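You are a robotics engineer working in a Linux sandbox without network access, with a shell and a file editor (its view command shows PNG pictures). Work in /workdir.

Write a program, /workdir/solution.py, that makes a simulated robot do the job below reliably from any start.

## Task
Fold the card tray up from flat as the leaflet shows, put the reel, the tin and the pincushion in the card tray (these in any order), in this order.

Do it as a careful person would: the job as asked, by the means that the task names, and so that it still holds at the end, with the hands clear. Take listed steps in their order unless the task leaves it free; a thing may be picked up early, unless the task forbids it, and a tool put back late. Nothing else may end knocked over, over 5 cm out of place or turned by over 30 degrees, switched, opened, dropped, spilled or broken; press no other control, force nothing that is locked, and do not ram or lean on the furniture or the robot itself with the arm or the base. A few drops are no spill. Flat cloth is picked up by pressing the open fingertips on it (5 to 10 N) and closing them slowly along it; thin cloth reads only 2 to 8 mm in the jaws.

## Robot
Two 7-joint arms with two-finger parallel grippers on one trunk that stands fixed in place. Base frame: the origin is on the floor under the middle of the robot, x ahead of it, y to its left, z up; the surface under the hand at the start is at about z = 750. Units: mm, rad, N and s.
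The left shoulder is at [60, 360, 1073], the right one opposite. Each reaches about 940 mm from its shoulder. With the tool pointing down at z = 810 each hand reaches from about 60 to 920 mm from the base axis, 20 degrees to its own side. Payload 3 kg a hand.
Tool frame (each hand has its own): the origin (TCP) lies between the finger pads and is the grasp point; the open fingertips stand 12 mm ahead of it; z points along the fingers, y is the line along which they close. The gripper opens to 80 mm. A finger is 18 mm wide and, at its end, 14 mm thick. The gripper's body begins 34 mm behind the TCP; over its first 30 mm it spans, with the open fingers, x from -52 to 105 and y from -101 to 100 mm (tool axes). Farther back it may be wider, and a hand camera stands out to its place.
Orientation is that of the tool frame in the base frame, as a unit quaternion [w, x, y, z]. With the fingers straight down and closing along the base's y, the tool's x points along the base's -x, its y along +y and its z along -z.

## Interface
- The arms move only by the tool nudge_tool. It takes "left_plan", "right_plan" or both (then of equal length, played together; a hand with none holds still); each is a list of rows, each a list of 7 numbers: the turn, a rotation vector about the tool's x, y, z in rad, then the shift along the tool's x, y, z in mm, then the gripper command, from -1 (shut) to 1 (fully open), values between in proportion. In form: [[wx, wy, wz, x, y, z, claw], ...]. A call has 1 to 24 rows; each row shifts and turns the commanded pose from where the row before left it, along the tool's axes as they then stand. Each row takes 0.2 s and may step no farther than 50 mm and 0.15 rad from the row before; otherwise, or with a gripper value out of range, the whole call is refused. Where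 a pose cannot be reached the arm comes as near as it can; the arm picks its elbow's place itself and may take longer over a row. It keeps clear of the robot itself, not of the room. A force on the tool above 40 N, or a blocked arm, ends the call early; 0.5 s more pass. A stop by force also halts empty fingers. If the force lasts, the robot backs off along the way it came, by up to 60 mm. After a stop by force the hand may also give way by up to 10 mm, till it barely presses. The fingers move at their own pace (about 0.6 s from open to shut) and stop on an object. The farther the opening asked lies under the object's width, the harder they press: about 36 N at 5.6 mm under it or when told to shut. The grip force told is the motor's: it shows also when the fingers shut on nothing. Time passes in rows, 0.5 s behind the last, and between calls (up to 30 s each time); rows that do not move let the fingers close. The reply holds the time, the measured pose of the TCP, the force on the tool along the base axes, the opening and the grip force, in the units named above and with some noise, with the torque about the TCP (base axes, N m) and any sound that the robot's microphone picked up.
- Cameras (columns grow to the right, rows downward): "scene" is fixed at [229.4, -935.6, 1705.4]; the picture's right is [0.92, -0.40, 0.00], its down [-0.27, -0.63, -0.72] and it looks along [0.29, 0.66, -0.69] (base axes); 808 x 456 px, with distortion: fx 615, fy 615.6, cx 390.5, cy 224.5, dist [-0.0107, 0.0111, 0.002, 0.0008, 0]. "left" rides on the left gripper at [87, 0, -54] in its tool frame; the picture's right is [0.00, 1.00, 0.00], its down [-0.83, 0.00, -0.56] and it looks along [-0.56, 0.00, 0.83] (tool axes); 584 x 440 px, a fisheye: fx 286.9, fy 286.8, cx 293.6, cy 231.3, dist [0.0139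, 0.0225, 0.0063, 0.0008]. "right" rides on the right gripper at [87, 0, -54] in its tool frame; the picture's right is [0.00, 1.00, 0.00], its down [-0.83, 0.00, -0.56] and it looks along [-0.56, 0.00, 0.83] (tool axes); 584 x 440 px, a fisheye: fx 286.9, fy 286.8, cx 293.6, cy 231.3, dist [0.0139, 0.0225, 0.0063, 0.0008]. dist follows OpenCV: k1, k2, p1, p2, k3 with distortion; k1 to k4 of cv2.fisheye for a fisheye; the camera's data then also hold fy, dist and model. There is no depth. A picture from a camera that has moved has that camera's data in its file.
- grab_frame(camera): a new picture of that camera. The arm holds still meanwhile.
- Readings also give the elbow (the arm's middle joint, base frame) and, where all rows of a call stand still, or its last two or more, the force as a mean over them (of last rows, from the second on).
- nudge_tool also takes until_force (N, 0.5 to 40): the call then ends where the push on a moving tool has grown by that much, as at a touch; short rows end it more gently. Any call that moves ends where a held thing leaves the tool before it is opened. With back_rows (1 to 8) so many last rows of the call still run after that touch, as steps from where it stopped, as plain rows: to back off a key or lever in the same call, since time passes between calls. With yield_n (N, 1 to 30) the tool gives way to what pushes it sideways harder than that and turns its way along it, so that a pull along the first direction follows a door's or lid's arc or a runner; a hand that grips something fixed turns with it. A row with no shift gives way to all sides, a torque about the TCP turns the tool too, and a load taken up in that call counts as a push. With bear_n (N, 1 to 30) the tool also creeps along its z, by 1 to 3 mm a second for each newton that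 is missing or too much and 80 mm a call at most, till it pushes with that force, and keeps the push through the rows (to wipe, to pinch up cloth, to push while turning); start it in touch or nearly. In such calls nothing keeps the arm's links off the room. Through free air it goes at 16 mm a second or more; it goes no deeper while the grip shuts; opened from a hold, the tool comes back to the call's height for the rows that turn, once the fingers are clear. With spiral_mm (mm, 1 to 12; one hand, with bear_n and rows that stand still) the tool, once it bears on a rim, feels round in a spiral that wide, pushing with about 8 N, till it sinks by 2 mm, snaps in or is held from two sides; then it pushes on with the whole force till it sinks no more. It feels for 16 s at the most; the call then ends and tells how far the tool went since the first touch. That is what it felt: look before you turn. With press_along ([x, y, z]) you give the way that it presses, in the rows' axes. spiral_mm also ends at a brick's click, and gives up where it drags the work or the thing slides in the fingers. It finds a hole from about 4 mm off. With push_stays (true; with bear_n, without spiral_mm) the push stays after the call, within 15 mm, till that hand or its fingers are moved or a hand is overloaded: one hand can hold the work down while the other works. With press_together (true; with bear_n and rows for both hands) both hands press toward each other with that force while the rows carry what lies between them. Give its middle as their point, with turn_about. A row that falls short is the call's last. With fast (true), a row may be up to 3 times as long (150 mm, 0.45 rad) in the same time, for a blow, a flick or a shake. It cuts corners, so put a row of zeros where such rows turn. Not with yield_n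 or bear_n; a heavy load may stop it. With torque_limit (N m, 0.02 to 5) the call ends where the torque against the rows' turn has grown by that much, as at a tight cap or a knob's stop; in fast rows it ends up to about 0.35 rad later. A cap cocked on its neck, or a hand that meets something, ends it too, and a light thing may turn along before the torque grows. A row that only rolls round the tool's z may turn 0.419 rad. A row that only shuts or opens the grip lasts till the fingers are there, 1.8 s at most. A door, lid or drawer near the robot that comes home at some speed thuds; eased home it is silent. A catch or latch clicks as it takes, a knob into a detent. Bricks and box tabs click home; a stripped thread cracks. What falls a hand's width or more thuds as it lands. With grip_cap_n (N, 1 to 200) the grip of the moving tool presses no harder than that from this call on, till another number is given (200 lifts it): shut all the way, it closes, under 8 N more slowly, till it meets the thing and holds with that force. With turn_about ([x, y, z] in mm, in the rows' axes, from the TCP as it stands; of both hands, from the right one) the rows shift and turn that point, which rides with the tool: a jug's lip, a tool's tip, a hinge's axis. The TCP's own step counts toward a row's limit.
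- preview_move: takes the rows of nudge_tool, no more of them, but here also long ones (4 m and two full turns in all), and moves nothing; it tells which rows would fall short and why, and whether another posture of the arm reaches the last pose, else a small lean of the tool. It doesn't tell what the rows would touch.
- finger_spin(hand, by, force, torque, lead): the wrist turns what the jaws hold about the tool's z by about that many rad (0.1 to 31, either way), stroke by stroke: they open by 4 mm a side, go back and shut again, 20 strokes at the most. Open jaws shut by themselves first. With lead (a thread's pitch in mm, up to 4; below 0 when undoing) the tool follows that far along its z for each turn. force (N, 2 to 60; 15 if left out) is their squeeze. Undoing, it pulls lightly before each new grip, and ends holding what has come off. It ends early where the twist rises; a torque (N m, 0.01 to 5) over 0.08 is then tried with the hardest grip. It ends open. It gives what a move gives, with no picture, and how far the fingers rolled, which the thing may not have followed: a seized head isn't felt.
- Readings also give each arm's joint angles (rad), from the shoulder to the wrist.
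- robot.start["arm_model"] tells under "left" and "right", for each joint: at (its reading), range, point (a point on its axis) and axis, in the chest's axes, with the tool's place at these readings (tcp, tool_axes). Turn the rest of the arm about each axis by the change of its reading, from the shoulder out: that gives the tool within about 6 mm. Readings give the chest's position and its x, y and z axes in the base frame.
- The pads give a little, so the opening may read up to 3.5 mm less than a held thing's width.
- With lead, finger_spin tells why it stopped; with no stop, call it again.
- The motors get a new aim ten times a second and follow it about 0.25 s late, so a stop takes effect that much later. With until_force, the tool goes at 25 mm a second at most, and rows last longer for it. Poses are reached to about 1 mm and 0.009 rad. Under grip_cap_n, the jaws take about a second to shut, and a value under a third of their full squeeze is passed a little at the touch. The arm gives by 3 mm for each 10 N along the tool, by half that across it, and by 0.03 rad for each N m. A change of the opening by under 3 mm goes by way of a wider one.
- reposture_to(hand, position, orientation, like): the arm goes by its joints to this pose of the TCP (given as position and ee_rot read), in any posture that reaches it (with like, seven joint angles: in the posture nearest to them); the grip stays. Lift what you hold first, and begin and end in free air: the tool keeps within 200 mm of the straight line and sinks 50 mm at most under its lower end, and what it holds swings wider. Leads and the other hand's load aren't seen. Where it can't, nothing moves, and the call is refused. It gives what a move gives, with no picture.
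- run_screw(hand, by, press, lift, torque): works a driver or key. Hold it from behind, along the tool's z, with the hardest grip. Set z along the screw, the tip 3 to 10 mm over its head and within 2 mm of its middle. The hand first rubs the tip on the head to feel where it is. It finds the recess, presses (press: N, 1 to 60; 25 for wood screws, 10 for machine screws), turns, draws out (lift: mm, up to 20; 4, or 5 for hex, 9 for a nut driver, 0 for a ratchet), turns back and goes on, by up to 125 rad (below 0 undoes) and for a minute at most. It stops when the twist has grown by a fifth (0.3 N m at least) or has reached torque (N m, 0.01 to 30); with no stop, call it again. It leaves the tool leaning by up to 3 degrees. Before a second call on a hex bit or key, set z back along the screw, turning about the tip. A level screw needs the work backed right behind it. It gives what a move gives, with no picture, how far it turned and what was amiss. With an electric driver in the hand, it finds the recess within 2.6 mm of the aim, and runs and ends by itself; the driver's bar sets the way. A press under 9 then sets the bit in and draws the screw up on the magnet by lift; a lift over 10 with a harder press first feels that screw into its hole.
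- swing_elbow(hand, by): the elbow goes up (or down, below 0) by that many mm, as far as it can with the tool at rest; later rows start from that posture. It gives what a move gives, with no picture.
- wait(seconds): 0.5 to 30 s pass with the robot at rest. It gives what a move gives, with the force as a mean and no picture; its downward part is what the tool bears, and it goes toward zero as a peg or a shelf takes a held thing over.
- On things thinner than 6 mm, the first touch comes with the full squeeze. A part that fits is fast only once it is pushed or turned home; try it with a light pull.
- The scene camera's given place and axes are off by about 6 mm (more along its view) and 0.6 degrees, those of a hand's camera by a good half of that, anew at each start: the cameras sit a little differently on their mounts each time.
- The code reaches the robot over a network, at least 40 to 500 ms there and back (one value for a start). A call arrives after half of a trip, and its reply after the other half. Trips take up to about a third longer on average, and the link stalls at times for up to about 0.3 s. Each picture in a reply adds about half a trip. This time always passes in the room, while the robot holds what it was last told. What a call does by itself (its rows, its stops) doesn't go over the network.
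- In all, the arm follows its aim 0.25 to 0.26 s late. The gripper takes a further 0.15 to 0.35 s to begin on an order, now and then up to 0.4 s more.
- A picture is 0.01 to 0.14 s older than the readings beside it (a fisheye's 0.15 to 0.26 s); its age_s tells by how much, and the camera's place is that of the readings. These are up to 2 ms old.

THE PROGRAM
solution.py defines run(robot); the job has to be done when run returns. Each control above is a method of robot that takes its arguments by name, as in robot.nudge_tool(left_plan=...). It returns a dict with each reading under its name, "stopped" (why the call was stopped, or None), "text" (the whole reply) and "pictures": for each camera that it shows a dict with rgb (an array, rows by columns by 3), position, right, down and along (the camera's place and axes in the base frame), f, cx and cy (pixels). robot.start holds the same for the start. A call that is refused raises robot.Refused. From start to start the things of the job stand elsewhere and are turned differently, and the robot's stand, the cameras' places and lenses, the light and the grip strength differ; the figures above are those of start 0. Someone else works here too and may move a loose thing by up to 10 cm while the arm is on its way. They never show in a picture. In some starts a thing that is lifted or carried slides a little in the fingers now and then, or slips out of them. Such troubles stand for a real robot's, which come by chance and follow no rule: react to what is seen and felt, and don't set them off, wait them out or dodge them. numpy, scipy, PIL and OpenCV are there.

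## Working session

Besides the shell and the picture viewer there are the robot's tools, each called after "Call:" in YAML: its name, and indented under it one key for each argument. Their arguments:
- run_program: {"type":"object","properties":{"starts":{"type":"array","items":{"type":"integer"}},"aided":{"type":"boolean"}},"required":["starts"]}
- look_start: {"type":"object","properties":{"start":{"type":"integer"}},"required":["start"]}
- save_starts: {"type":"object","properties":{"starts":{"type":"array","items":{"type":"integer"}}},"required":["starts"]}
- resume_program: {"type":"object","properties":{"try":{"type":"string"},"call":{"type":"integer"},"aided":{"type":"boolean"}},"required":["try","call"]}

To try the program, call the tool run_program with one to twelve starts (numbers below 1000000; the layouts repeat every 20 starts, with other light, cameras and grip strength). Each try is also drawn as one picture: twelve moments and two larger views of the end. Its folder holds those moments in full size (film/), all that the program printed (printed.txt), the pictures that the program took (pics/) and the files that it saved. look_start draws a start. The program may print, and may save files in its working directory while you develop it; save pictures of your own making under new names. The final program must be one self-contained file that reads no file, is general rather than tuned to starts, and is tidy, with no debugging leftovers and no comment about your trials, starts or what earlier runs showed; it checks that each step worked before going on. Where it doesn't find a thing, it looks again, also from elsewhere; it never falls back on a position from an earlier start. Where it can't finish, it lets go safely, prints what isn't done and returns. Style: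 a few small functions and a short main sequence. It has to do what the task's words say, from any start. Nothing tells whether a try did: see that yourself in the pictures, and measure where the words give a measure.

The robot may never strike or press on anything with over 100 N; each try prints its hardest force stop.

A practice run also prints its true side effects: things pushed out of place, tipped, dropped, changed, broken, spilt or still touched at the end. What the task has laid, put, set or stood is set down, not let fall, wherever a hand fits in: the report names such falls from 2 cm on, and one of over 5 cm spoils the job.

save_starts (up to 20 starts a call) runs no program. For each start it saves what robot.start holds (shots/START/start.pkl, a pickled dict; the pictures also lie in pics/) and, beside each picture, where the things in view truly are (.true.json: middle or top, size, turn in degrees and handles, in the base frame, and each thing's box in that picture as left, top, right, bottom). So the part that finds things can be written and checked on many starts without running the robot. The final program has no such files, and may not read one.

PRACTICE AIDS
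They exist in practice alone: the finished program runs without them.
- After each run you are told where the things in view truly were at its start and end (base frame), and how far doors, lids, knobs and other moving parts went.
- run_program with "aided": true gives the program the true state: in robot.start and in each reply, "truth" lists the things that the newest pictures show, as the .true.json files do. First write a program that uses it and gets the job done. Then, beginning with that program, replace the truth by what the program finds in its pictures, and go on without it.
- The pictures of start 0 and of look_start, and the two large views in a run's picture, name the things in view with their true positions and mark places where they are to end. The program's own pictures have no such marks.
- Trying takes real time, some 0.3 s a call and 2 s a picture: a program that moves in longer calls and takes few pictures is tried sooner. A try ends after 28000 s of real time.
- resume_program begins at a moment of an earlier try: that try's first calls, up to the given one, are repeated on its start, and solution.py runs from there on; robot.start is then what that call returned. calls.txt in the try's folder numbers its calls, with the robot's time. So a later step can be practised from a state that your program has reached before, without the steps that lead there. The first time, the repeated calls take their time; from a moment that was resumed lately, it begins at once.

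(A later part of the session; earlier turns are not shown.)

```bash
cd /workdir && cat src/a_base.py src/b_see.py
```

```text
"""Fold the card tray from its flat blank, then put the reel, the tin and the pincushion in it.

Lengths are mm and angles degrees. Places on the tray are given as (u, v, z): u runs along it
to the robot's left, v across it towards the robot, and z up from the table.
"""
import contextlib
import itertools
import re

import cv2
import numpy as np
from scipy import ndimage
from scipy.optimize import minimize
from scipy.spatial.transform import Rotation

HANDS = ("left", "right")
SIDE = {"left": 1, "right": -1}
OTHER = {"left": "right", "right": "left"}
UP = np.array([0.0, 0.0, 1.0])
STAY = [(None, None, None)]  # a way point is (position, axes, opening); None keeps what is

TABLE = 750.0
TIP = 12.3         # from the TCP to the fingertips
FINGER = 13.5      # thickness of a fingertip
NEAREST = 320      # from its shoulder that a hand can be, upright and at any height
VIEW = 200         # height of the TCP for a close look
GRASP = 23         # height of the TCP over the foot of a thing that it holds

CARD = 2.8         # thickness of the card
END = 108.0        # u of the end walls' hinges
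EAR = 105.0        # u of the ears' hinges
EDGE = 66.5        # v of the long walls' hinges
WALL = 58.5        # height of a wall

# name: radius, height, u of its place in the tray
THINGS = {"reel": (17, 48, 0), "tin": (25, 28, -58), "pincushion": (24, 34, 58)}


class Trouble(Exception):
    """A step has not gone as it should."""


def expect(condition, otherwise):
    if not condition:
        raise Trouble(otherwise)


# ---------------------------------------------------------------- geometry

def sin(angle):
    return np.sin(np.radians(angle))


def cos(angle):
    return np.cos(np.radians(angle))


def turn(axis, angle):
    return Rotation.from_rotvec(np.radians(angle) * axis).as_matrix()


def bearing(vector):
    return np.degrees(np.arctan2(vector[1], vector[0]))


def apart(a, b):
    return np.hypot(a[0] - b[0], a[1] - b[1])


def facing(heading, lean=0):
    """Tool axes with the fingers down and the camera towards heading; the top leans that way."""
    out = np.array([cos(heading), sin(heading), 0.0])
    return turn(np.cross(UP, out), lean) @ np.column_stack([out, np.cross(out, UP), -UP])


def heading_of(hand, direction):
    """The bearing of a direction, within the full turn that the hand's wrist can make."""
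    least = -45 * SIDE[hand]
    return (bearing(direction) - least) % 360 + least


def shoulder(hand):
    return np.array([60.0, 360.0 * SIDE[hand], TABLE])


def within_reach(hand, point, farthest=800):
    """The point, moved towards or away from the hand's shoulder till the upright hand can be over it."""
    away = (point - shoulder(hand)) * (1, 1, 0)
    return point + away * (np.clip(np.linalg.norm(away), NEAREST, farthest) / np.linalg.norm(away) - 1)


class Frame:
    """A place and a turn on the table, as those of the tray."""

    def __init__(self, centre, yaw=0.0):
        self.centre, self.yaw = np.array([centre[0], centre[1], TABLE]), yaw % 180
        self.axes = turn(UP, self.yaw)
        self.u, self.v = self.axes[:, 0], self.axes[:, 1]
        # Each hand works on the end at its own side and on the long wall that faces its side.
        self.near, self.far = ("right", "left") if self.yaw > 90 else ("left", "right")
        self.wall = {self.near: 1, self.far: -1}

    def at(self, u, v, z):
        return self.centre + np.stack(np.broadcast_arrays(u, v, z), -1) @ self.axes.T

    def local(self, point):
        return (point - self.centre) @ self.axes

    def outside(self, point):
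        """How far the point lies outside the tray's walls; below 0, inside them."""
        return max(abs(self.local(point))[:2] - (END - 4, EDGE))

    def along(self, hand, lean=0):
        """Tool axes with jaws that close along the tray."""
        return facing(self.yaw + 90 * self.wall[hand], lean)

    def across(self, hand, lean=0):
        """Tool axes with jaws that close across the tray."""
        return facing(self.yaw + 90 - 90 * SIDE[hand], lean)

    def route(self, goal):
        """Frames in small steps from this one to the goal."""
        count = int(max(apart(goal.centre, self.centre) / 20, abs(goal.yaw - self.yaw) / 5)) + 2
        return [Frame(self.centre + k * (goal.centre - self.centre), self.yaw + k * (goal.yaw - self.yaw))
                for k in np.linspace(0, 1, count)]


# ---------------------------------------------------------------- arms

class Arms:
    """Moves the hands to poses in the base frame, keeping track of what they were told."""

    def __init__(self, robot):
        self.robot, self.reply = robot, robot.start
        self.aim = {h: (self.position(h), self.axes(h), min(self.width(h), 80.0)) for h in HANDS}
        self.unsure = set()   # hands whose aim is only an estimate, after a push
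        self.holder = None    # the hand that keeps the tray down, and its force
        self.heard = ""

    def position(self, hand):
        return np.array(self.reply[hand + "_position"], float)

    def axes(self, hand):
        return Rotation.from_quat(np.roll(self.reply[hand + "_ee_rot"], -1)).as_matrix()

    def width(self, hand):
        return self.reply[hand + "_grip_width"]

    def force(self, hand):
        return np.array(self.reply[hand + "_contact_force"], float)

    def feels(self, hand):
        """The size of the force on the hand, as a mean where its last rows stood still."""
        return np.linalg.norm(self.reply.get(hand + "_mean force", self.force(hand)))

    def shifted(self, hand, shift, opening=None):
        return self.aim[hand][0] + shift, None, opening

    def settle(self, hand):
        self.aim[hand] = (self.position(hand), self.axes(hand), self.aim[hand][2])

    def split(self, paths, step):
        """One pose a row for each hand; the hands pass their way points together."""
        poses = {h: [self.aim[h]] for h in paths}
        for points in itertools.zip_longest(*paths.values(), fillvalue=STAY[0]):
            legs = {}
            for hand, point in zip(paths, points):
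                start = poses[hand][-1]
                goal = [old if new is None else new for old, new in zip(start, point)]
                legs[hand] = (start, goal[0] - start[0],
                              Rotation.from_matrix(start[1].T @ goal[1]).as_rotvec(), goal[2] - start[2])
            rows = int(max(max(np.linalg.norm(shift) / step, np.linalg.norm(spin) / 0.14)
                           for _, shift, spin, _ in legs.values()) - 1e-6) + 1
            for hand, (start, shift, spin, widen) in legs.items():
                notches = max(1, min(rows, int(abs(widen) / 3.2)))  # the jaws take no steps under 3 mm
                poses[hand] += [(start[0] + k * shift, start[1] @ Rotation.from_rotvec(k * spin).as_matrix(),
                                 start[2] + widen * round(k * notches) / notches)
                                for k in np.arange(1, rows + 1) / rows]
        return {h: p[1:] for h, p in poses.items()}

    def row(self, hand, pose):
        position, axes, _ = self.aim[hand]
        self.aim[hand] = pose
        spin = Rotation.from_matrix(axes.T @ pose[1]).as_rotvec()
        return [float(x) for x in (*spin, *(axes.T @ (pose[0] - position)), np.clip(pose[2] / 40 - 1, -1, 1))]

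    def track(self, hand, options):
        """Bring the hand's aim up to date after a call."""
        position, axes, opening = self.aim[hand]
        if "bear_n" in options:
            way = axes @ np.array(options.get("press_along", UP))
            if options.get("press_together"):
                way = self.position(OTHER[hand]) - self.position(hand)
            way = way / np.linalg.norm(way)
            give = 0.15 * (1 + abs(way @ axes[:, 2])) * self.force(hand)
            self.aim[hand] = (position + way * (way @ (self.position(hand) - give - position)), axes, opening)
            self.unsure.add(hand)
        elif np.linalg.norm(self.force(hand)) < 2.2:
            if hand in self.unsure:
                self.settle(hand)
                self.unsure.discard(hand)
            elif np.linalg.norm(self.position(hand) - position) > 2.8:
                self.aim[hand] = (self.position(hand), axes, opening)

    def send(self, poses, options):
        """Play up to 24 rows. Returns why they were stopped, or None."""
        for hand in HANDS:
            if hand not in poses and np.linalg.norm(self.force(hand)) > 2.2:
                self.settle(hand)
                self.unsure.add(hand)
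        plans = {h + "_plan": [self.row(h, pose) for pose in rows] for h, rows in poses.items()}
        try:
            self.reply = self.robot.nudge_tool(**plans, **options)
        except self.robot.Refused as why:
            for hand in poses:
                self.settle(hand)
            raise Trouble(f"a move was refused: {why}")
        self.heard += " ".join(re.findall(r"heard:.*", self.reply["text"]))
        short = [float(mm) for mm in re.findall(r"short by ([\d.]+) mm", self.reply["text"])]
        for hand in poses:
            if self.reply["stopped"] or short:
                self.settle(hand)
                self.unsure.add(hand)
            else:
                self.track(hand, options)
        expect(max(short, default=0) < 5, "a pose is out of reach")
        return self.reply["stopped"]

    def move(self, paths, step=35, resume=0, **options):
        """Take the hands through their way points; after a stop, go on up to `resume` times.

        Returns True where a touch (until_force) ended the move.
        """
        poses = self.split(paths, step)
        for first in range(0, len(next(iter(poses.values()))), 24):
            why = self.send({h: p[first:first + 24] for h, p in poses.items()}, options)
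            if why and "until_force" in options and re.search("as much as was asked|passed its limit", why):
                return True
            if why:
                expect(resume > 0, why)
                if self.holder and "force" in why:
                    self.keep_down(*self.holder)
                done = first + int((re.findall(r"row (\d+)", why) or [1])[0]) - 1
                return self.move({h: p[done:] for h, p in poses.items()}, step, resume - 1, **options)
        return False

    def go(self, hand, *points, **options):
        return self.move({hand: list(points)}, **options)

    def both(self, path, **options):
        return self.move({h: path(h) for h in HANDS}, **options)

    def lower(self, paths, slack=0):
        """Go down where nothing should be in the way, except on the last few mm."""
        if self.move(paths, step=5, until_force=8):
            left = [self.position(h)[2] - min(p[0][2] for p in path if p[0] is not None) for h, path in paths.items()]
            expect(max(left) < slack, "something is in the way of the fingers")

    def keep_down(self, hand, force):
        self.holder = None
        self.go(hand, *STAY * 4, resume=1, bear_n=force, push_stays=True)
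        self.holder = (hand, force)

    def rise(self, hands=HANDS, height=140):
        def path(hand):
            position = self.aim[hand][0]
            clear, top = [position + UP * max(0, TABLE + z - position[2]) for z in (80, height)]
            return [(clear, None, None), (within_reach(hand, top, 1000), None, None)]

        self.move({h: path(h) for h in hands}, resume=2)

    def travel(self, goals):
        """Rise, then go through the air to a pose for each hand, turning the way that the wrists allow."""
        def halfway(hand, position, axes, _):
            headings = [heading_of(hand, a[:, 0]) for a in (self.aim[hand][1], axes)]
            return within_reach(hand, (self.aim[hand][0] + position) / 2), facing(np.mean(headings)), None

        if min(self.aim[h][0][2] for h in goals) < TABLE + 125:
            self.rise(goals)
        self.move({h: [halfway(h, *goal), goal] for h, goal in goals.items()}, step=45)
        for hand in goals:
            self.raise_elbow(hand)

    def raise_elbow(self, hand):
        """Bring a twisted arm back into one upright plane, where it leaves room for the other."""
        joints, (position, axes, _) = self.reply[hand + "_joint angles"], self.aim[hand]
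        if max(abs(joints[2]), abs(joints[4])) > 0.25:
            swing = -SIDE[hand] * np.radians(bearing(position - shoulder(hand)))
            roll = swing + SIDE[hand] * np.radians(heading_of(hand, axes[:, 0]) - 180)
            tilt = (apart(position, shoulder(hand)) - 450) / 400
            like = [float(x) for x in (swing, tilt, 0, joints[3], 0, joints[5], roll)]
            orientation = np.roll(Rotation.from_matrix(axes).as_quat(), 1).tolist()
            with contextlib.suppress(self.robot.Refused):
                self.reply = self.robot.reposture_to(hand=hand, position=position.tolist(), orientation=orientation,
                                                     like=like)

    def release(self, hands):
        """Take the push off the hands, then open them a little."""
        wider = {h: min(80, self.width(h) + 20) if self.width(h) > 1.5 else None for h in hands}
        self.move({h: [self.shifted(h, (0.25, 0.25, 0.45) * self.force(h)), *STAY, (None, None, wider[h])]
                   for h in hands}, resume=2)

    def let_go(self):
        """Open the hands, draw them back from what they push on and take them up; the holder goes last."""
        groups = [[OTHER[self.holder[0]]], [self.holder[0]]] if self.holder else [HANDS]
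        self.holder = None
        for hands in groups:
            self.release(hands)
            for _ in range(10):
                pushes = {h: self.force(h) * (1, 1, 0) for h in hands if apart(self.force(h), (0, 0)) > 2.5}
                if pushes:
                    self.move({h: [self.shifted(h, 10 * f / np.linalg.norm(f))] for h, f in pushes.items()}, resume=1)
            self.rise(hands, 170)

# ---------------------------------------------------------------- pictures

# Weights on brightness, redness and blueness that tell the card from the wood, and light from shade.
CARD_TONE, LIGHT_TONE = np.array([0, 10, 6]), np.array([1.5, 0, 0])


class Picture:
    """A hand camera's picture as brightness, redness and blueness, each against the table's wood."""

    def __init__(self, data, shift=0.0, wood=None):
        self.data, self.position = data, np.array(data["position"]) + shift
        self.axes = np.column_stack([data["right"], data["down"], data["along"]])
        rgb = np.asarray(data["rgb"], np.float32)
        red, green, blue = np.log(cv2.GaussianBlur(rgb, (0, 0), 0.8) + 4).transpose(2, 0, 1)
        self.tone = np.dstack([green, red - green, blue - green])[:int(0.7 * len(rgb))]  # fingers cut off
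        yellowish = self.tone[self.tone[..., 2] < -0.15]
        expect(len(yellowish) > 1000, "the table is not in view")
        self.wood = np.median(yellowish, 0)
        if wood is not None:
            self.wood[1:] = wood[1:]
        self.tone = self.tone - self.wood

    def at(self, points):
        """The tones at a two-dimensional array of points; not a number where they are out of view."""
        x, y, z = np.moveaxis((points - self.position) @ self.axes, -1, 0)
        off = np.hypot(x, y) + 1e-9
        angle = np.arctan2(off, z)
        scale = angle * np.polyval([*self.data["dist"][::-1], 1], angle ** 2) / off
        column = np.where(angle < 1.05, self.data["cx"] + self.data["f"] * x * scale, -9)
        row = self.data["cy"] + self.data["fy"] * y * scale
        return cv2.remap(self.tone, column.astype(np.float32), row.astype(np.float32), cv2.INTER_LINEAR,
                         borderValue=(np.nan,) * 3)


def grid(x_range, y_range, step, height=0.0):
    x, y = np.meshgrid(np.arange(*x_range, step), np.arange(*y_range, step), indexing="ij")
    return np.dstack([x, y, np.full(x.shape, TABLE + height)])


def ramp(value, zero, one):
    return np.nan_to_num(np.clip((value - zero) / (one - zero), 0, 1)).astype(np.float32)


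def disc_mean(image, inner, outer):
    span = np.arange(-int(outer), int(outer) + 1)
    radius = np.hypot(*np.meshgrid(span, span))
    kernel = ((radius >= inner) & (radius <= outer)).astype(np.float32)
    return cv2.filter2D(image, -1, kernel / kernel.sum())


def largest(mask, trim=True):
    parts, count = ndimage.label(ndimage.binary_opening(mask) if trim else mask)
    return parts == (1 + np.argmax(np.bincount(parts.ravel())[1:]) if count else -1)


def hull(mask):
    filled = np.zeros(mask.shape, np.uint8)
    if mask.any():
        cv2.fillConvexPoly(filled, cv2.convexHull(cv2.findNonZero(mask.astype(np.uint8))), 1)
    return filled > 0


def spot_thing(picture, name, points, step, fallen):
    """For each point of a level grid, how well the named thing's top fits there (up to 1), or its side if fallen."""
    radius, height = (8, 28) if fallen else (21, 28) if name == "pincushion" else THINGS[name][:2]
    bright, red, blue = np.moveaxis(picture.at(points + UP * height), -1, 0)
    if name == "reel" and fallen:
        colour = ramp(red, 0.2, 0.3) * ramp(blue, -0.05, -0.15)
    elif name == "reel":
        colour = ramp(blue, 0.15, 0.25) * ramp(bright, -0.1, 0.15) * ramp(abs(red + 0.1), 0.25, 0.15)
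    elif name == "tin":
        colour = ramp(red, -0.2, -0.4)
    else:
        colour = ramp(red, 0.25, 0.45) * ramp(blue, 0.05, 0.2)
    around, rim = np.where(np.isnan(red), 0.5, colour).astype(np.float32), 30 if fallen else radius + 1
    fit = disc_mean(colour, 0, radius / step) - 1.5 * disc_mean(around, rim / step, (rim + 8) / step)
    steep = apart(points.T, picture.position).T < 0.8 * (picture.position[2] - TABLE)
    return fit * steep if fallen else fit  # from afar, a standing thing shows its side too


def find_thing(pictures, name, points, step, or_fallen, allowed=True):
    """The place on a level grid where the named thing stands, or lies; None where it does not show."""
    for fallen in (False, True)[:1 + or_fallen]:
        fit = np.max([spot_thing(p, name, points, step, fallen) for p in pictures], 0) * allowed
        if fit.max() > 0.55:
            return points[largest(fit > fit.max() - (0.15 if fallen else 0.02), trim=False)].mean(0)
    return None


class Table:
    """A map of the table's top, with the leaflet that stands on it."""
    STEP = 4.0

    def __init__(self, pictures):
        self.points = grid((200, 1100), (-800, 800), self.STEP)
        views = [p.at(self.points)[..., 2] for p in pictures]
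        self.blue = np.fmin.reduce(views)
        self.top = ndimage.binary_fill_holes(largest(self.blue < 0.21))
        behind = self.points[..., 0] - np.percentile(self.points[self.top][:, 0], 1)
        within = (behind > 200) & (behind < 640) & ndimage.binary_erosion(self.top.sum(0) > 50, iterations=8)
        covered = [hull(largest(within & (blue > 0.21))) | np.isnan(blue) for blue in views]
        leaflet = np.all(covered, 0) & ~np.isnan(self.blue) | (behind > 640)
        self.top &= ~leaflet
        self.maps = {"top": self.depth(self.top), "leaflet": -self.depth(leaflet)}

    def depth(self, region):
        return self.STEP * (ndimage.distance_transform_edt(region) - ndimage.distance_transform_edt(~region))

    def room(self, kind, points):
        """How far the points lie inside the "top", or outside the "leaflet"."""
        cells = (np.atleast_2d(points)[:, :2] - self.points[0, 0, :2]) / self.STEP
        return ndimage.map_coordinates(self.maps[kind], cells.T, order=1, mode="nearest")

    def find_blank(self):
        """Where the flat blank fits best: the card is a little bluer than the wood around it."""
        quarter = np.array([(231, 0), (231, 62), (166, 67), (166, 108), (141, 121), (105, 125), (0, 125)])
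        outline = np.vstack([quarter, quarter[::-1] * (-1, 1), -quarter, quarter[::-1] * (1, -1)])
        card = np.where(self.top & (self.blue < 0.21), np.clip(self.blue, -0.03, 0.13), 0).astype(np.float32)
        fits = []
        for yaw in range(0, 180, 2):
            corners = outline @ turn(UP, yaw)[:2, :2].T / self.STEP + 66
            shape = cv2.fillPoly(np.zeros((133, 133), np.uint8), [corners[:, ::-1].round().astype(np.int32)], 1)
            inner = shape - cv2.erode(shape, np.ones((13, 13), np.uint8))
            outer = cv2.dilate(shape, np.ones((13, 13), np.uint8)) - shape
            kernel = (shape / shape.sum() + inner / inner.sum() - 2.0 * outer / outer.sum()).astype(np.float32)
            fit = cv2.filter2D(card, -1, kernel, borderType=cv2.BORDER_CONSTANT)
            fits.append((fit.max(), yaw, fit.argmax()))
        fit, yaw, cell = max(fits)
        expect(fit > 0.06, "the blank is not in view")
        return Frame(self.points.reshape(-1, 3)[cell], yaw)


def edge(start, end, inward, tone):
    """Marks along an edge: each a point inside, a point outside, and the tone that the inside has more of."""
    points = np.linspace(start, end, 8)
    return np.stack([points + inward, points - inward, np.tile(tone, (8, 1))], 1)


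def tray_marks(closed, flat):
    """The edges that show on the tray when the ends of the hands in `closed` are closed."""
    edges = []
    for hand, w in itertools.product(HANDS, (1, -1)):
        s = SIDE[hand]
        u, v = np.array([2.0 * s, 0, 0]), np.array([0, 2.0 * w, 0])
        if hand in closed:
            edges += [edge((s * 107.3, w * 4, 63), (s * 107.3, w * 55, 63), -u, CARD_TONE),
                      edge((s * 100.7, w * 4, 63), (s * 100.7, w * 55, 63), u, LIGHT_TONE),
                      edge((s * 5, w * 70.5, 60), (s * 85, w * 70.5, 60), -v, CARD_TONE)]
        else:
            edges += [edge((s * (102.5 + 2 * k), w * 24, CARD), (s * (102.5 + 2 * k), w * 46, CARD), k * u, LIGHT_TONE)
                      for k in (1, -1)]
            edges += [edge((s * 178, w * 63, CARD), (s * 224, w * 61, CARD), -v, CARD_TONE),
                      edge((s * 229, w * 2, CARD), (s * 229, w * 56, CARD), -u, CARD_TONE)]
        if flat:
            edges += [edge((s * 5, w * 125, CARD), (s * 100, w * 125, CARD), -v, CARD_TONE)]
    return np.vstack(edges)


def wall_marks(wall, angle):
    """The outline of a long wall whose ears are not folded yet."""
    upward, along = np.array([0, wall * cos(angle), sin(angle)]), np.array([1.0, 0, 0])
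    hinge = np.array([0, wall * EDGE, CARD])
    edges = [edge(*(hinge + s * 167.5 * along + r * upward for r in (10, 38)), -2.5 * s * along, CARD_TONE)
             for s in (1, -1)]
    return np.vstack(edges + [edge(*(hinge + WALL * upward + u * along for u in (100, -100)), -2.5 * upward, CARD_TONE)])


def ear_marks(hand, wall, wall_angle, ear_angle):
    """The top edge of an ear: seen from over the tray, the ear is darker than the flap behind it."""
    upward = np.array([0, wall * cos(wall_angle), sin(wall_angle)])
    inward = np.array([0, -wall * sin(wall_angle), cos(wall_angle)])
    onward = np.array([SIDE[hand] * cos(ear_angle), 0, 0]) + sin(ear_angle) * inward
    hinge = np.array([SIDE[hand] * EAR, wall * EDGE, CARD])
    return edge(hinge + 57 * upward + 12 * onward, hinge + 50 * upward + 46 * onward, -9 * upward, -LIGHT_TONE)


def contrast(picture, frame, marks, shifts=np.zeros((1, 3))):
    """For each shift of the frame, how well the marks lie on edges in the picture (0 to 1)."""
    points = frame.centre + marks[:, :2].reshape(-1, 3) @ frame.axes.T
    tones = picture.at(points + shifts[:, None])
    return ramp(((tones[:, ::2] - tones[:, 1::2]) * marks[:, 2]).sum(-1), 0, 1).mean(1)


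def fit_marks(picture, guess, marks, reach):
    """The frame within reach of the guess in which the marks fit best, and how well they do.

    The fit also tells the camera's height, which is put right in the picture.
    """
    shifts = grid((-reach, reach + 1), (-reach, reach + 1), 3.0, -TABLE).reshape(-1, 3)
    yaws = guess.yaw + np.arange(-6 - reach // 8, 7 + reach // 8, 1.5)
    fits = np.array([contrast(picture, Frame(guess.centre, yaw), marks, shifts) for yaw in yaws])
    yaw, shift = np.unravel_index(fits.argmax(), fits.shape)
    start = np.array([*shifts[shift], yaws[yaw]])
    best = minimize(lambda x: -contrast(picture, Frame(guess.centre, x[3]), marks, x[None, :3])[0], start,
                    method="Nelder-Mead",
                    options={"initial_simplex": start + np.vstack([np.diag([2, 2, 3, 1]), -np.ones(4)]), "xatol": 0.05})
    if -best.fun > 0.3:
        picture.position = picture.position - best.x[2] * UP
    return Frame(guess.centre + best.x[:3], best.x[3]), -best.fun


class Scene:
    """What the robot knows of the table, the tray and the things, and how it finds out."""

    def __init__(self, arms):
        self.arms, self.wood = arms, {}
        self.error = {h: np.zeros(3) for h in HANDS}  # of each camera's place, in tool axes
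        self.table = self.tray = self.picture = None
        self.things, self.seen = {}, []     # where each thing was last seen; those seen with the tray
        self.flat, self.closed = True, []   # the hands whose ends of the tray are closed
        self.load = None                    # the thing that is being carried, its hand, and where it stood

    def grab(self, hand):
        self.arms.go(hand, *STAY)
        data = self.arms.robot.grab_frame(camera=hand)["pictures"][hand]
        self.picture = Picture(data, self.arms.axes(hand) @ self.error[hand], self.wood.get(hand))
        self.wood.setdefault(hand, self.picture.wood)
        return self.picture

    def survey(self, x=450, y=260):
        """Look over the whole table from high up; map it and note the things that show."""
        self.arms.travel({h: (np.array([x, SIDE[h] * y, TABLE + 440]), facing(180), 80) for h in HANDS})
        pictures = [self.grab(h) for h in HANDS]
        self.table = self.table or Table(pictures)
        points = grid((200, 1100), (-800, 800), 2.0)
        on_table = self.table.room("top", points.reshape(-1, 3)).reshape(points.shape[:2]) > -10
        places = {name: find_thing(pictures, name, points, 2.0, True, on_table) for name in THINGS}
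        self.things = {name: place for name, place in places.items() if place is not None}

    def look(self, hand, point, heading):
        """A close picture, with the hand above the point; the other hand makes way."""
        point, other = within_reach(hand, point, 760), OTHER[hand]
        goals = {hand: (point + UP * VIEW, facing(heading), 80)}
        if SIDE[other] * (self.arms.aim[other][0][1] - point[1]) < 320:
            aside = np.array([np.clip(point[0], 420, 500), point[1] + SIDE[other] * 350, TABLE + 230])
            goals[other] = (aside, facing(180), None)
        self.arms.travel(goals)
        return self.grab(hand)

    def shows(self, name, or_fallen=True):
        """Does the newest picture show the thing near where it was? If so, its place is noted."""
        points = self.things[name] + grid((-140, 140), (-140, 140), 1.0, -TABLE)
        place = find_thing([self.picture], name, points, 1.0, or_fallen)
        if place is not None:
            self.things[name] = place
        return place is not None

    def locate_tray(self, hand=None, twist=0):
        """Find the tray anew, and the things around it; where it has moved, look again from over it."""
        hand, marks = hand or self.tray.near, tray_marks(self.closed, self.flat)
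        for aside in (0, 0, 60, -60, 0):
            guess = self.tray
            picture = self.look(hand, guess.centre + aside * guess.v, guess.yaw + 90 - SIDE[hand] * twist)
            tray, fit = fit_marks(picture, guess, marks, 15)
            if fit < 0.3:
                tray, fit = fit_marks(picture, guess, marks, 120)
            if fit > 0.2:
                self.tray = tray
            if fit > 0.3 and apart(tray.centre, guess.centre) < 25:
                self.seen = [name for name, place in self.things.items() if self.shows(name, tray.outside(place) < 0)]
                return tray
        raise Trouble("the tray is not found")

    def calibrate(self, hand):
        """Two looks at the blank, a quarter turn apart, tell how far the hand's camera is off."""
        seen = [(self.locate_tray(hand, twist).centre[:2], self.arms.axes(hand)[:2, :2]) for twist in (90, 0)]
        error = np.linalg.solve(seen[0][1] - seen[1][1], seen[1][0] - seen[0][0])
        expect(np.linalg.norm(error) < 15, "the blank has moved between two looks")
        self.error[hand][:2] += error

    def wall_angle(self, hand):
        """How far the hand's long wall has risen; one that stands is seen edge on, or not at all."""
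        fit, angle = max((contrast(self.picture, self.tray, wall_marks(self.tray.wall[hand], a))[0], a)
                         for a in range(80))
        return angle if fit > 0.33 else 75

    def ears_folded(self, hand):
        return all(max(contrast(self.picture, self.tray, ear_marks(hand, wall, *angles))[0]
                       for angles in itertools.product(range(65, 90, 5), range(70, 110, 4))) > 0.37
                   for wall in (1, -1))

    def search(self, name):
        """Look for a lost thing from high up, from one place after another."""
        for stand in ((450, 260), (560, 400), (380, 180)):
            self.survey(*stand)
            if name in self.things:
                return
        raise Trouble(f"the {name} is not found")
```

```bash
cd /workdir && cat src/c_fold.py
```

```text
# ---------------------------------------------------------------- folding

def touch_table(arms, hand):
    """Feel for the table with the fingertips and stay just clear of it."""
    depth = arms.aim[hand][0][2] - (TABLE + TIP - 2.5)
    if arms.go(hand, arms.shifted(hand, -UP * depth), step=1, until_force=2):
        expect(arms.position(hand)[2] < TABLE + TIP + 2.2, "the fingers have come down on the card")
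    else:  # the fingers are beyond the table's edge
        arms.go(hand, arms.shifted(hand, UP * (TABLE + TIP + 0.3 - arms.position(hand)[2])))


def span(arms, way):
    return abs((arms.position("left") - arms.position("right")) @ way)


def clamp(arms, pusher, way, force, width):
    """Push the card against the other hand, then raise the force between the two by stages."""
    for stage in np.linspace(0, force, int(np.ceil(force / 9)) + 1)[1:]:
        for _ in range(3):
            if stage < 10:
                along = [float(x) for x in way @ arms.aim[pusher][1]]
                arms.go(pusher, *STAY * 5, resume=2, bear_n=float(stage), press_along=along)
            else:
                arms.both(lambda h: STAY * 5, resume=2, bear_n=float(stage), press_together=True)
            if -arms.force(pusher) @ way > 0.6 * stage:
                break
        expect(abs(span(arms, way) - width) < 8, "the card is not between the hands")


def slide_blank(scene, spot):
    """Take the blank between the two hands by the ends of its near ears and slide it to the spot."""
    arms, tray = scene.arms, clear_space(scene, spot)

    def beside_ear(frame, hand, u, z):
        return frame.at(SIDE[hand] * u, 90, z), frame.across(hand, -2), 0

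    arms.travel({h: beside_ear(tray, h, 190, 140) for h in HANDS})
    arms.both(lambda h: [beside_ear(tray, h, 183, 65)])
    arms.lower({h: [beside_ear(tray, h, 183, 18)] for h in HANDS})
    for hand in HANDS:
        touch_table(arms, hand)
    clamp(arms, tray.near, -SIDE[tray.near] * tray.u, 8, 350)
    arms.both(lambda h: STAY * 2 + [arms.shifted(h, 6 * UP)] + STAY * 2, step=1.5, bear_n=9, press_together=True)
    arms.both(lambda h: STAY * 5, bear_n=15, press_together=True)
    tray = Frame(tray.at(np.mean([tray.local(arms.position(h))[0] for h in HANDS]), 0, 0), tray.yaw)
    grips = {h: tray.local(arms.aim[h][0]) for h in HANDS}
    scene.tray = spot
    arms.both(lambda h: [(f.at(*grips[h]), f.across(h, -2), None) for f in tray.route(spot)] + STAY * 2,
              step=12, bear_n=15, press_together=True)
    arms.both(lambda h: [beside_ear(spot, h, 188, 20), beside_ear(spot, h, 192, 140)], step=20, resume=1)
    tray = scene.locate_tray()
    expect(apart(tray.centre, spot.centre) < 15 and abs(tray.yaw - spot.yaw) < 5, "the blank has not come along")


def at_wall(tray, hand, v, z, lean, u=0):
    """The pose that has the open fingertips' inner edge at v and z, outside the hand's long wall."""
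    axes = tray.along(hand, lean)
    return tray.at(SIDE[hand] * u, tray.wall[hand] * v, z) - axes @ (-9, 0, TIP), axes, 80


def come_to_walls(arms, tray, v):
    arms.travel({h: at_wall(tray, h, 135, 125, 0, 90) for h in HANDS})
    arms.both(lambda h: [at_wall(tray, h, v[h], 70, 0)])


def crease_walls(scene, stages, least):
    """Squeeze the blank between its long edges and lift these, so that the long walls start to fold.

    Each stage is a force and the height that the edges are lifted to with it.
    """
    def inward(z):
        return WALL - np.sqrt(WALL ** 2 - z ** 2)

    arms, tray = scene.arms, clear_space(scene)
    flat, height = min(map(scene.wall_angle, HANDS)) < 3 or scene.flat, 0
    come_to_walls(arms, tray, dict.fromkeys(HANDS, 132))
    arms.lower({h: [at_wall(tray, h, 131, 5 if flat else 3.5, -3 if flat else 0)] + STAY for h in HANDS})
    for hand in HANDS if flat else ():
        touch_table(arms, hand)
    clamp(arms, tray.far, tray.v, stages[0][0], 266)
    scene.flat = False
    for force, top in stages:
        arms.both(lambda h: [arms.shifted(h, UP * (z - height) - tray.wall[h] * tray.v * (inward(z) - inward(height)))
                             for z in range(height + 2, top + 1, 2)] + STAY, bear_n=force, press_together=True)
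        height = top
    expect(abs(arms.force(tray.near) @ tray.v) > 5, "the long edges have slipped off the fingers")
    arms.both(lambda h: [arms.shifted(h, tray.wall[h] * tray.v * (8 + inward(height)) - UP * 0.55 * height),
                         at_wall(tray, h, 142, 20, 0)], step=8, resume=1)
    scene.locate_tray()
    expect(min(map(scene.wall_angle, HANDS)) >= least, "a long wall has sprung back flat")


def bend_wall(scene, hand):
    """Push the hand's long wall up and far past upright, so that it stays standing.

    The fingers follow the wall's arc. The other hand waits low at the other side of the tray and keeps it
    in place. Once the wall there stands, the tray could tip, so the fingers lean over the edge that they push.
    """
    def on_wall(angle, clear=0):
        lean = np.interp(angle, (45, 70, 92, 135), (0, -10, -10, 25)) if standing else np.interp(angle, (72, 120), (0, 25))
        below = np.interp(angle, (50, 75, 135), (10, 13, 20))
        slope, bite = max(angle, 90 - lean), np.interp(angle - rest, (0, 25), (3.5, 0))
        v = EDGE + WALL * cos(angle) + CARD / 2 * sin(angle) - below * cos(slope)
        z = CARD / 2 * (1 - cos(angle)) + WALL * sin(angle) - below * sin(slope)
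        return at_wall(tray, hand, v - bite + clear, max(z, 3), lean)

    arms, tray, other = scene.arms, clear_space(scene), OTHER[hand]
    rest, standing = min(scene.wall_angle(hand), 60), scene.wall_angle(other) > 55
    if standing:
        stop = [(110, 24, 10), (82, 23, 20), (74, 22, 20), (66, 21, 20), (66, 15, 20)]
    else:
        stop = [(133, 4, 0)] + [(EDGE + WALL * cos(scene.wall_angle(other)) + k, 4, 0) for k in (6, 2, -2, -2)]
    stop = [at_wall(tray, other, *place) for place in stop]
    come_to_walls(arms, tray, {hand: 133, other: 110 if standing else 133})
    arms.lower({hand: [on_wall(rest, 15)], other: stop[:1]})
    try:
        arms.move({hand: [on_wall(rest, clear) for clear in (8, 4, 0)] + STAY, other: stop[1:4]}, step=10)
        arms.move({hand: [on_wall(a) for a in np.linspace(rest, 75, 8)[1:]] + STAY * 2,
                   other: stop[3:4] * 2 + stop[4:]}, step=5)
        for angles in ((85, 95, 105, 115, 125), (133,), (141,), (148,)):
            arms.move({hand: [on_wall(a) for a in angles] + STAY * 2, other: STAY}, step=5)
    except Trouble:  # fingers that rose from here would take the tray along between them
        arms.both(lambda h: [at_wall(tray, h, 135, 30, 0)], step=12, resume=1)
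        raise
    arms.move({hand: [on_wall(a) for a in (125, 105, 85)] + [at_wall(tray, hand, 112, 35, 15)], other: stop[2::-1]},
              step=12, resume=1)
    arms.both(lambda h: [at_wall(tray, h, 135, 125, 0, 60)])
    scene.locate_tray()
    expect(scene.wall_angle(hand) > 65, "the long wall does not stand")


def pinch_wall(arms, tray, hand, ready):
    """Take the hand's long wall in its jaws; the other hand comes to the pose `ready`."""
    def astride(v, z):
        return tray.at(SIDE[hand] * 78, tray.wall[hand] * v, z), tray.across(hand), 60

    arms.travel({hand: astride(73, 130), OTHER[hand]: (within_reach(OTHER[hand], ready[0]), *ready[1:])})
    arms.go(hand, astride(73, 85))
    arms.lower({hand: [astride(72, 50), astride(67, 35)]})
    arms.go(hand, (None, None, 0))
    expect(1.5 < arms.width(hand) < 4.5, "the long wall is not in the jaws")


def hold_wall(arms, tray, hand, ready):
    pinch_wall(arms, tray, hand, ready)
    arms.keep_down(hand, 14)


def pull_tray(scene, hand):
    """Where the open end is too near the robot or the table's edge, slide the tray towards the closed end."""
    def roomy(point):
        return apart(point, shoulder(OTHER[hand])) > 370 and scene.table.room("top", point) > 15

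    arms, tray = scene.arms, clear_space(scene)
    pull = next((d for d in range(0, 80, 20) if roomy(tray.at(SIDE[hand] * (d - 250), 0, 0))), 80)
    if pull:
        pinch_wall(arms, tray, hand, arms.aim[OTHER[hand]])
        goal = scene.tray = Frame(tray.at(SIDE[hand] * pull, 0, 0), tray.yaw)
        arms.go(hand, arms.shifted(hand, goal.centre - tray.centre), step=10)
        arms.let_go()
        expect(apart(scene.locate_tray().centre, goal.centre) < 15, "the tray has not come along")


def fold_ears(scene, hand):
    """Sweep the two ears at the hand's end inwards, well past square, with the shut fingers."""
    def finger(u, v, z):
        axes = tray.across(hand, 10)
        return tray.at(SIDE[hand] * u, v, z) - TIP * axes[:, 2], axes, 0

    def on_ear(wall, hinge, angle, z=30):
        radius, clear = np.interp(angle, (45, 90), (49, 42)), FINGER * abs(cos(angle)) + 9 * sin(angle) + 1.5
        return finger(EAR + radius * cos(angle) + clear * sin(angle),
                      wall * (hinge - radius * sin(angle) + clear * cos(angle)), z)

    arms, tray = scene.arms, clear_space(scene)
    hold_wall(arms, tray, OTHER[hand], finger(160, 0, 125))
    for wall, hinge, outside in ((-tray.wall[hand], EDGE, 95), (tray.wall[hand], 72, 108)):
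        arms.go(hand, finger(147, wall * outside, 80))
        arms.lower({hand: [finger(147, wall * outside, 30)]})
        sweep = [on_ear(wall, hinge, a) for a in (*range(0, 160, 15), 162)]
        expect(not arms.go(hand, *sweep, *STAY * 2, step=7, resume=1, until_force=12), "an ear has jammed on the flap")
        arms.go(hand, *[on_ear(wall, hinge, a) for a in (130, 110, 90, 70, 55)], on_ear(wall, hinge, 55, 80),
                step=12, resume=1)
    arms.let_go()
    scene.locate_tray()
    expect(scene.ears_folded(hand), "an ear has not stayed folded")


def at_end(tray, hand, u, z, lean, opening):
    """The pose that has the middle between the fingertips at u and z; the top leans outward."""
    axes = turn(np.cross(UP, SIDE[hand] * tray.u), lean) @ tray.along(hand)
    return tray.at(SIDE[hand] * u, 0, z) - TIP * axes[:, 2], axes, opening


def at_flap(tray, hand, u, z):
    """The pose that has the shut fingertips' inner edge at u and z."""
    return at_end(tray, hand, u + FINGER, z, 0, 0)


def around_flap(tray, hand, outer, inner):
    """The pose that has the pad of the outer fingertip at one (u, z) and that of the inner at another."""
    gap = np.subtract(outer, inner)
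    return at_end(tray, hand, *np.add(outer, inner) / 2, -bearing(gap), np.hypot(*gap))


def on_inner_wall(angle, length):
    """(u, z) on the inner wall, this far from the fold, when it has come this far from upright."""
    return 104 - length * sin(angle) + CARD / 2 * cos(angle), 65 + length * cos(angle) + CARD / 2 * sin(angle)


def start_flap(arms, tray, hand):
    """Press on the flap's edge and swing it up, so that afterwards the fingers can get under it."""
    def outward(angle):
        return SIDE[hand] * tray.u * cos(angle) + UP * sin(angle)

    def press(path, force, angle):
        along = [float(x) for x in -outward(angle) @ arms.aim[hand][1]]
        arms.go(hand, *path, resume=2, bear_n=force, press_along=along)
        return arms.force(hand) @ outward(angle - 45) > 1.5

    arms.go(hand, at_flap(tray, hand, 237, 55))
    arms.lower({hand: [at_flap(tray, hand, 237, 5)] + STAY})
    touch_table(arms, hand)
    if press([arms.shifted(hand, UP * 0.5)] + STAY * 6, 6, 0) or press(STAY * 4, 6, 0):  # else it is up already
        for start, end in ((0, 20), (20, 40), (40, 60)):
            arc = [arms.shifted(hand, 63 * (outward(a) - outward(start))) for a in np.linspace(start, end, 8)[1:]]
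            press(arc + STAY, 9, (start + end) / 2)
        arms.go(hand, at_flap(tray, hand, 222, 38), at_flap(tray, hand, 242, 22), step=8)


def raise_flap(arms, tray, hand):
    """Sweep the flap up against the ears, bend it over, and get its fold between the fingers."""
    def sweep(*places, step=8):
        arms.go(hand, *[at_flap(tray, hand, *place) for place in places], *STAY * 4, step=step, resume=1)

    def straddle(*places):
        arms.go(hand, *[around_flap(tray, hand, *place) for place in places], *STAY * 2, step=7, resume=2)

    angles = np.arange(2, 76, 8)
    radii = np.interp(angles, (2, 12, 45, 75), (121, 111, 95, 92))
    sweep((240, 4), *zip(END + radii * cos(angles), radii * sin(angles)), (108, 87), (75, 82))
    astride = ((118, 50), on_inner_wall(70, 36)), ((111, 49), on_inner_wall(82, 35))
    if arms.feels(hand) > 1.2:
        straddle(((150, 82), (88, 82)), ((140, 50), (85, 79)))
        straddle(*astride)
    else:  # a flap that is bent over already takes a lower sweep, and bears on the fingers only later
        sweep((75, 125), (200, 125), (200, 69), step=30)
        sweep((92, 69))
        straddle(((170, 70), (105, 70)), ((158, 40), (104, 69)), ((136, 45), (97, 68)), ((123, 50), (84, 72)))
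        straddle(*astride, ((110, 44), on_inner_wall(100, 33)), ((110, 38), on_inner_wall(122, 33)))


def draw_walls_in(arms, tray, hand):
    """Press on the two ears at the hand's end and draw them together, so that both long walls stand upright.

    The hand moves inward meanwhile, or the ears would be pushed open. The jaws then ease off, since
    walls that lean inward jam the flap at the other end.
    """
    def over_ears(z):
        return tray.at(SIDE[hand] * 109, 0, z + TIP), tray.across(hand), 80

    arms.holder = None
    arms.release([hand])
    arms.rise([hand], 90)
    arms.go(hand, over_ears(78), over_ears(68), *STAY)
    arms.go(hand, *STAY * 8, resume=1, bear_n=7)
    expect(arms.feels(hand) > 2, "the ears are not felt")
    for opening, u in ((70, 106.5), (60, 104.5), (50, 102.5), (40, 101)):
        inward = SIDE[hand] * u - tray.local(arms.position(hand))[0]
        arms.go(hand, arms.shifted(hand, inward * tray.u - UP, opening), *STAY * 2, resume=1)
        arms.keep_down(hand, 10)
    arms.go(hand, (None, None, 46), *STAY * 2, resume=1)
    arms.keep_down(hand, 8)


def tuck_flap(arms, tray, hand):
    """Turn the inner wall down into the tray and pinch it against the ears."""
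    for z, angle in ((44, 100), (38, 125), (34, 150)):
        arms.go(hand, around_flap(tray, hand, (110, z), on_inner_wall(angle, 33)), *STAY * 2, step=5, resume=3)
    arms.go(hand, at_end(tray, hand, 98, 19, 0, 26), *STAY * 2, step=4, resume=3)
    arms.go(hand, at_end(tray, hand, 104.5, 19, 0, 0), *STAY * 4, step=2, resume=3)
    expect(arms.width(hand) > 6, "the flap is not between the fingers")


def press_home(arms, hand):
    """Press on the fold with the palm, the jaws just loose on its three layers. Returns whether the tabs click."""
    for opening in 2 * (9.2, 8.0, 9.8):
        arms.go(hand, (None, None, arms.width(hand) + 4), *STAY, resume=2)
        arms.go(hand, (None, None, opening), *STAY * 3, resume=2)
        if arms.width(hand) < 13:  # else the tabs are still dragging over the floor
            for force in (15, 30, 2):
                arms.go(hand, *STAY * 5, resume=2, bear_n=force)
        if arms.heard.count("click") >= 2:
            return True
    return False


def close_end(scene, hand):
    """Roll the flap at the hand's end over the ears and lock it in the floor."""
    arms, tray = scene.arms, clear_space(scene)
    hold_wall(arms, tray, OTHER[hand], at_flap(tray, hand, 237, 125))
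    start_flap(arms, tray, hand)
    raise_flap(arms, tray, hand)
    if not scene.closed:
        draw_walls_in(arms, tray, OTHER[hand])
    arms.heard = ""
    tuck_flap(arms, tray, hand)
    expect(press_home(arms, hand), "the tabs have not clicked")
    scene.closed.append(hand)
    arms.let_go()
```

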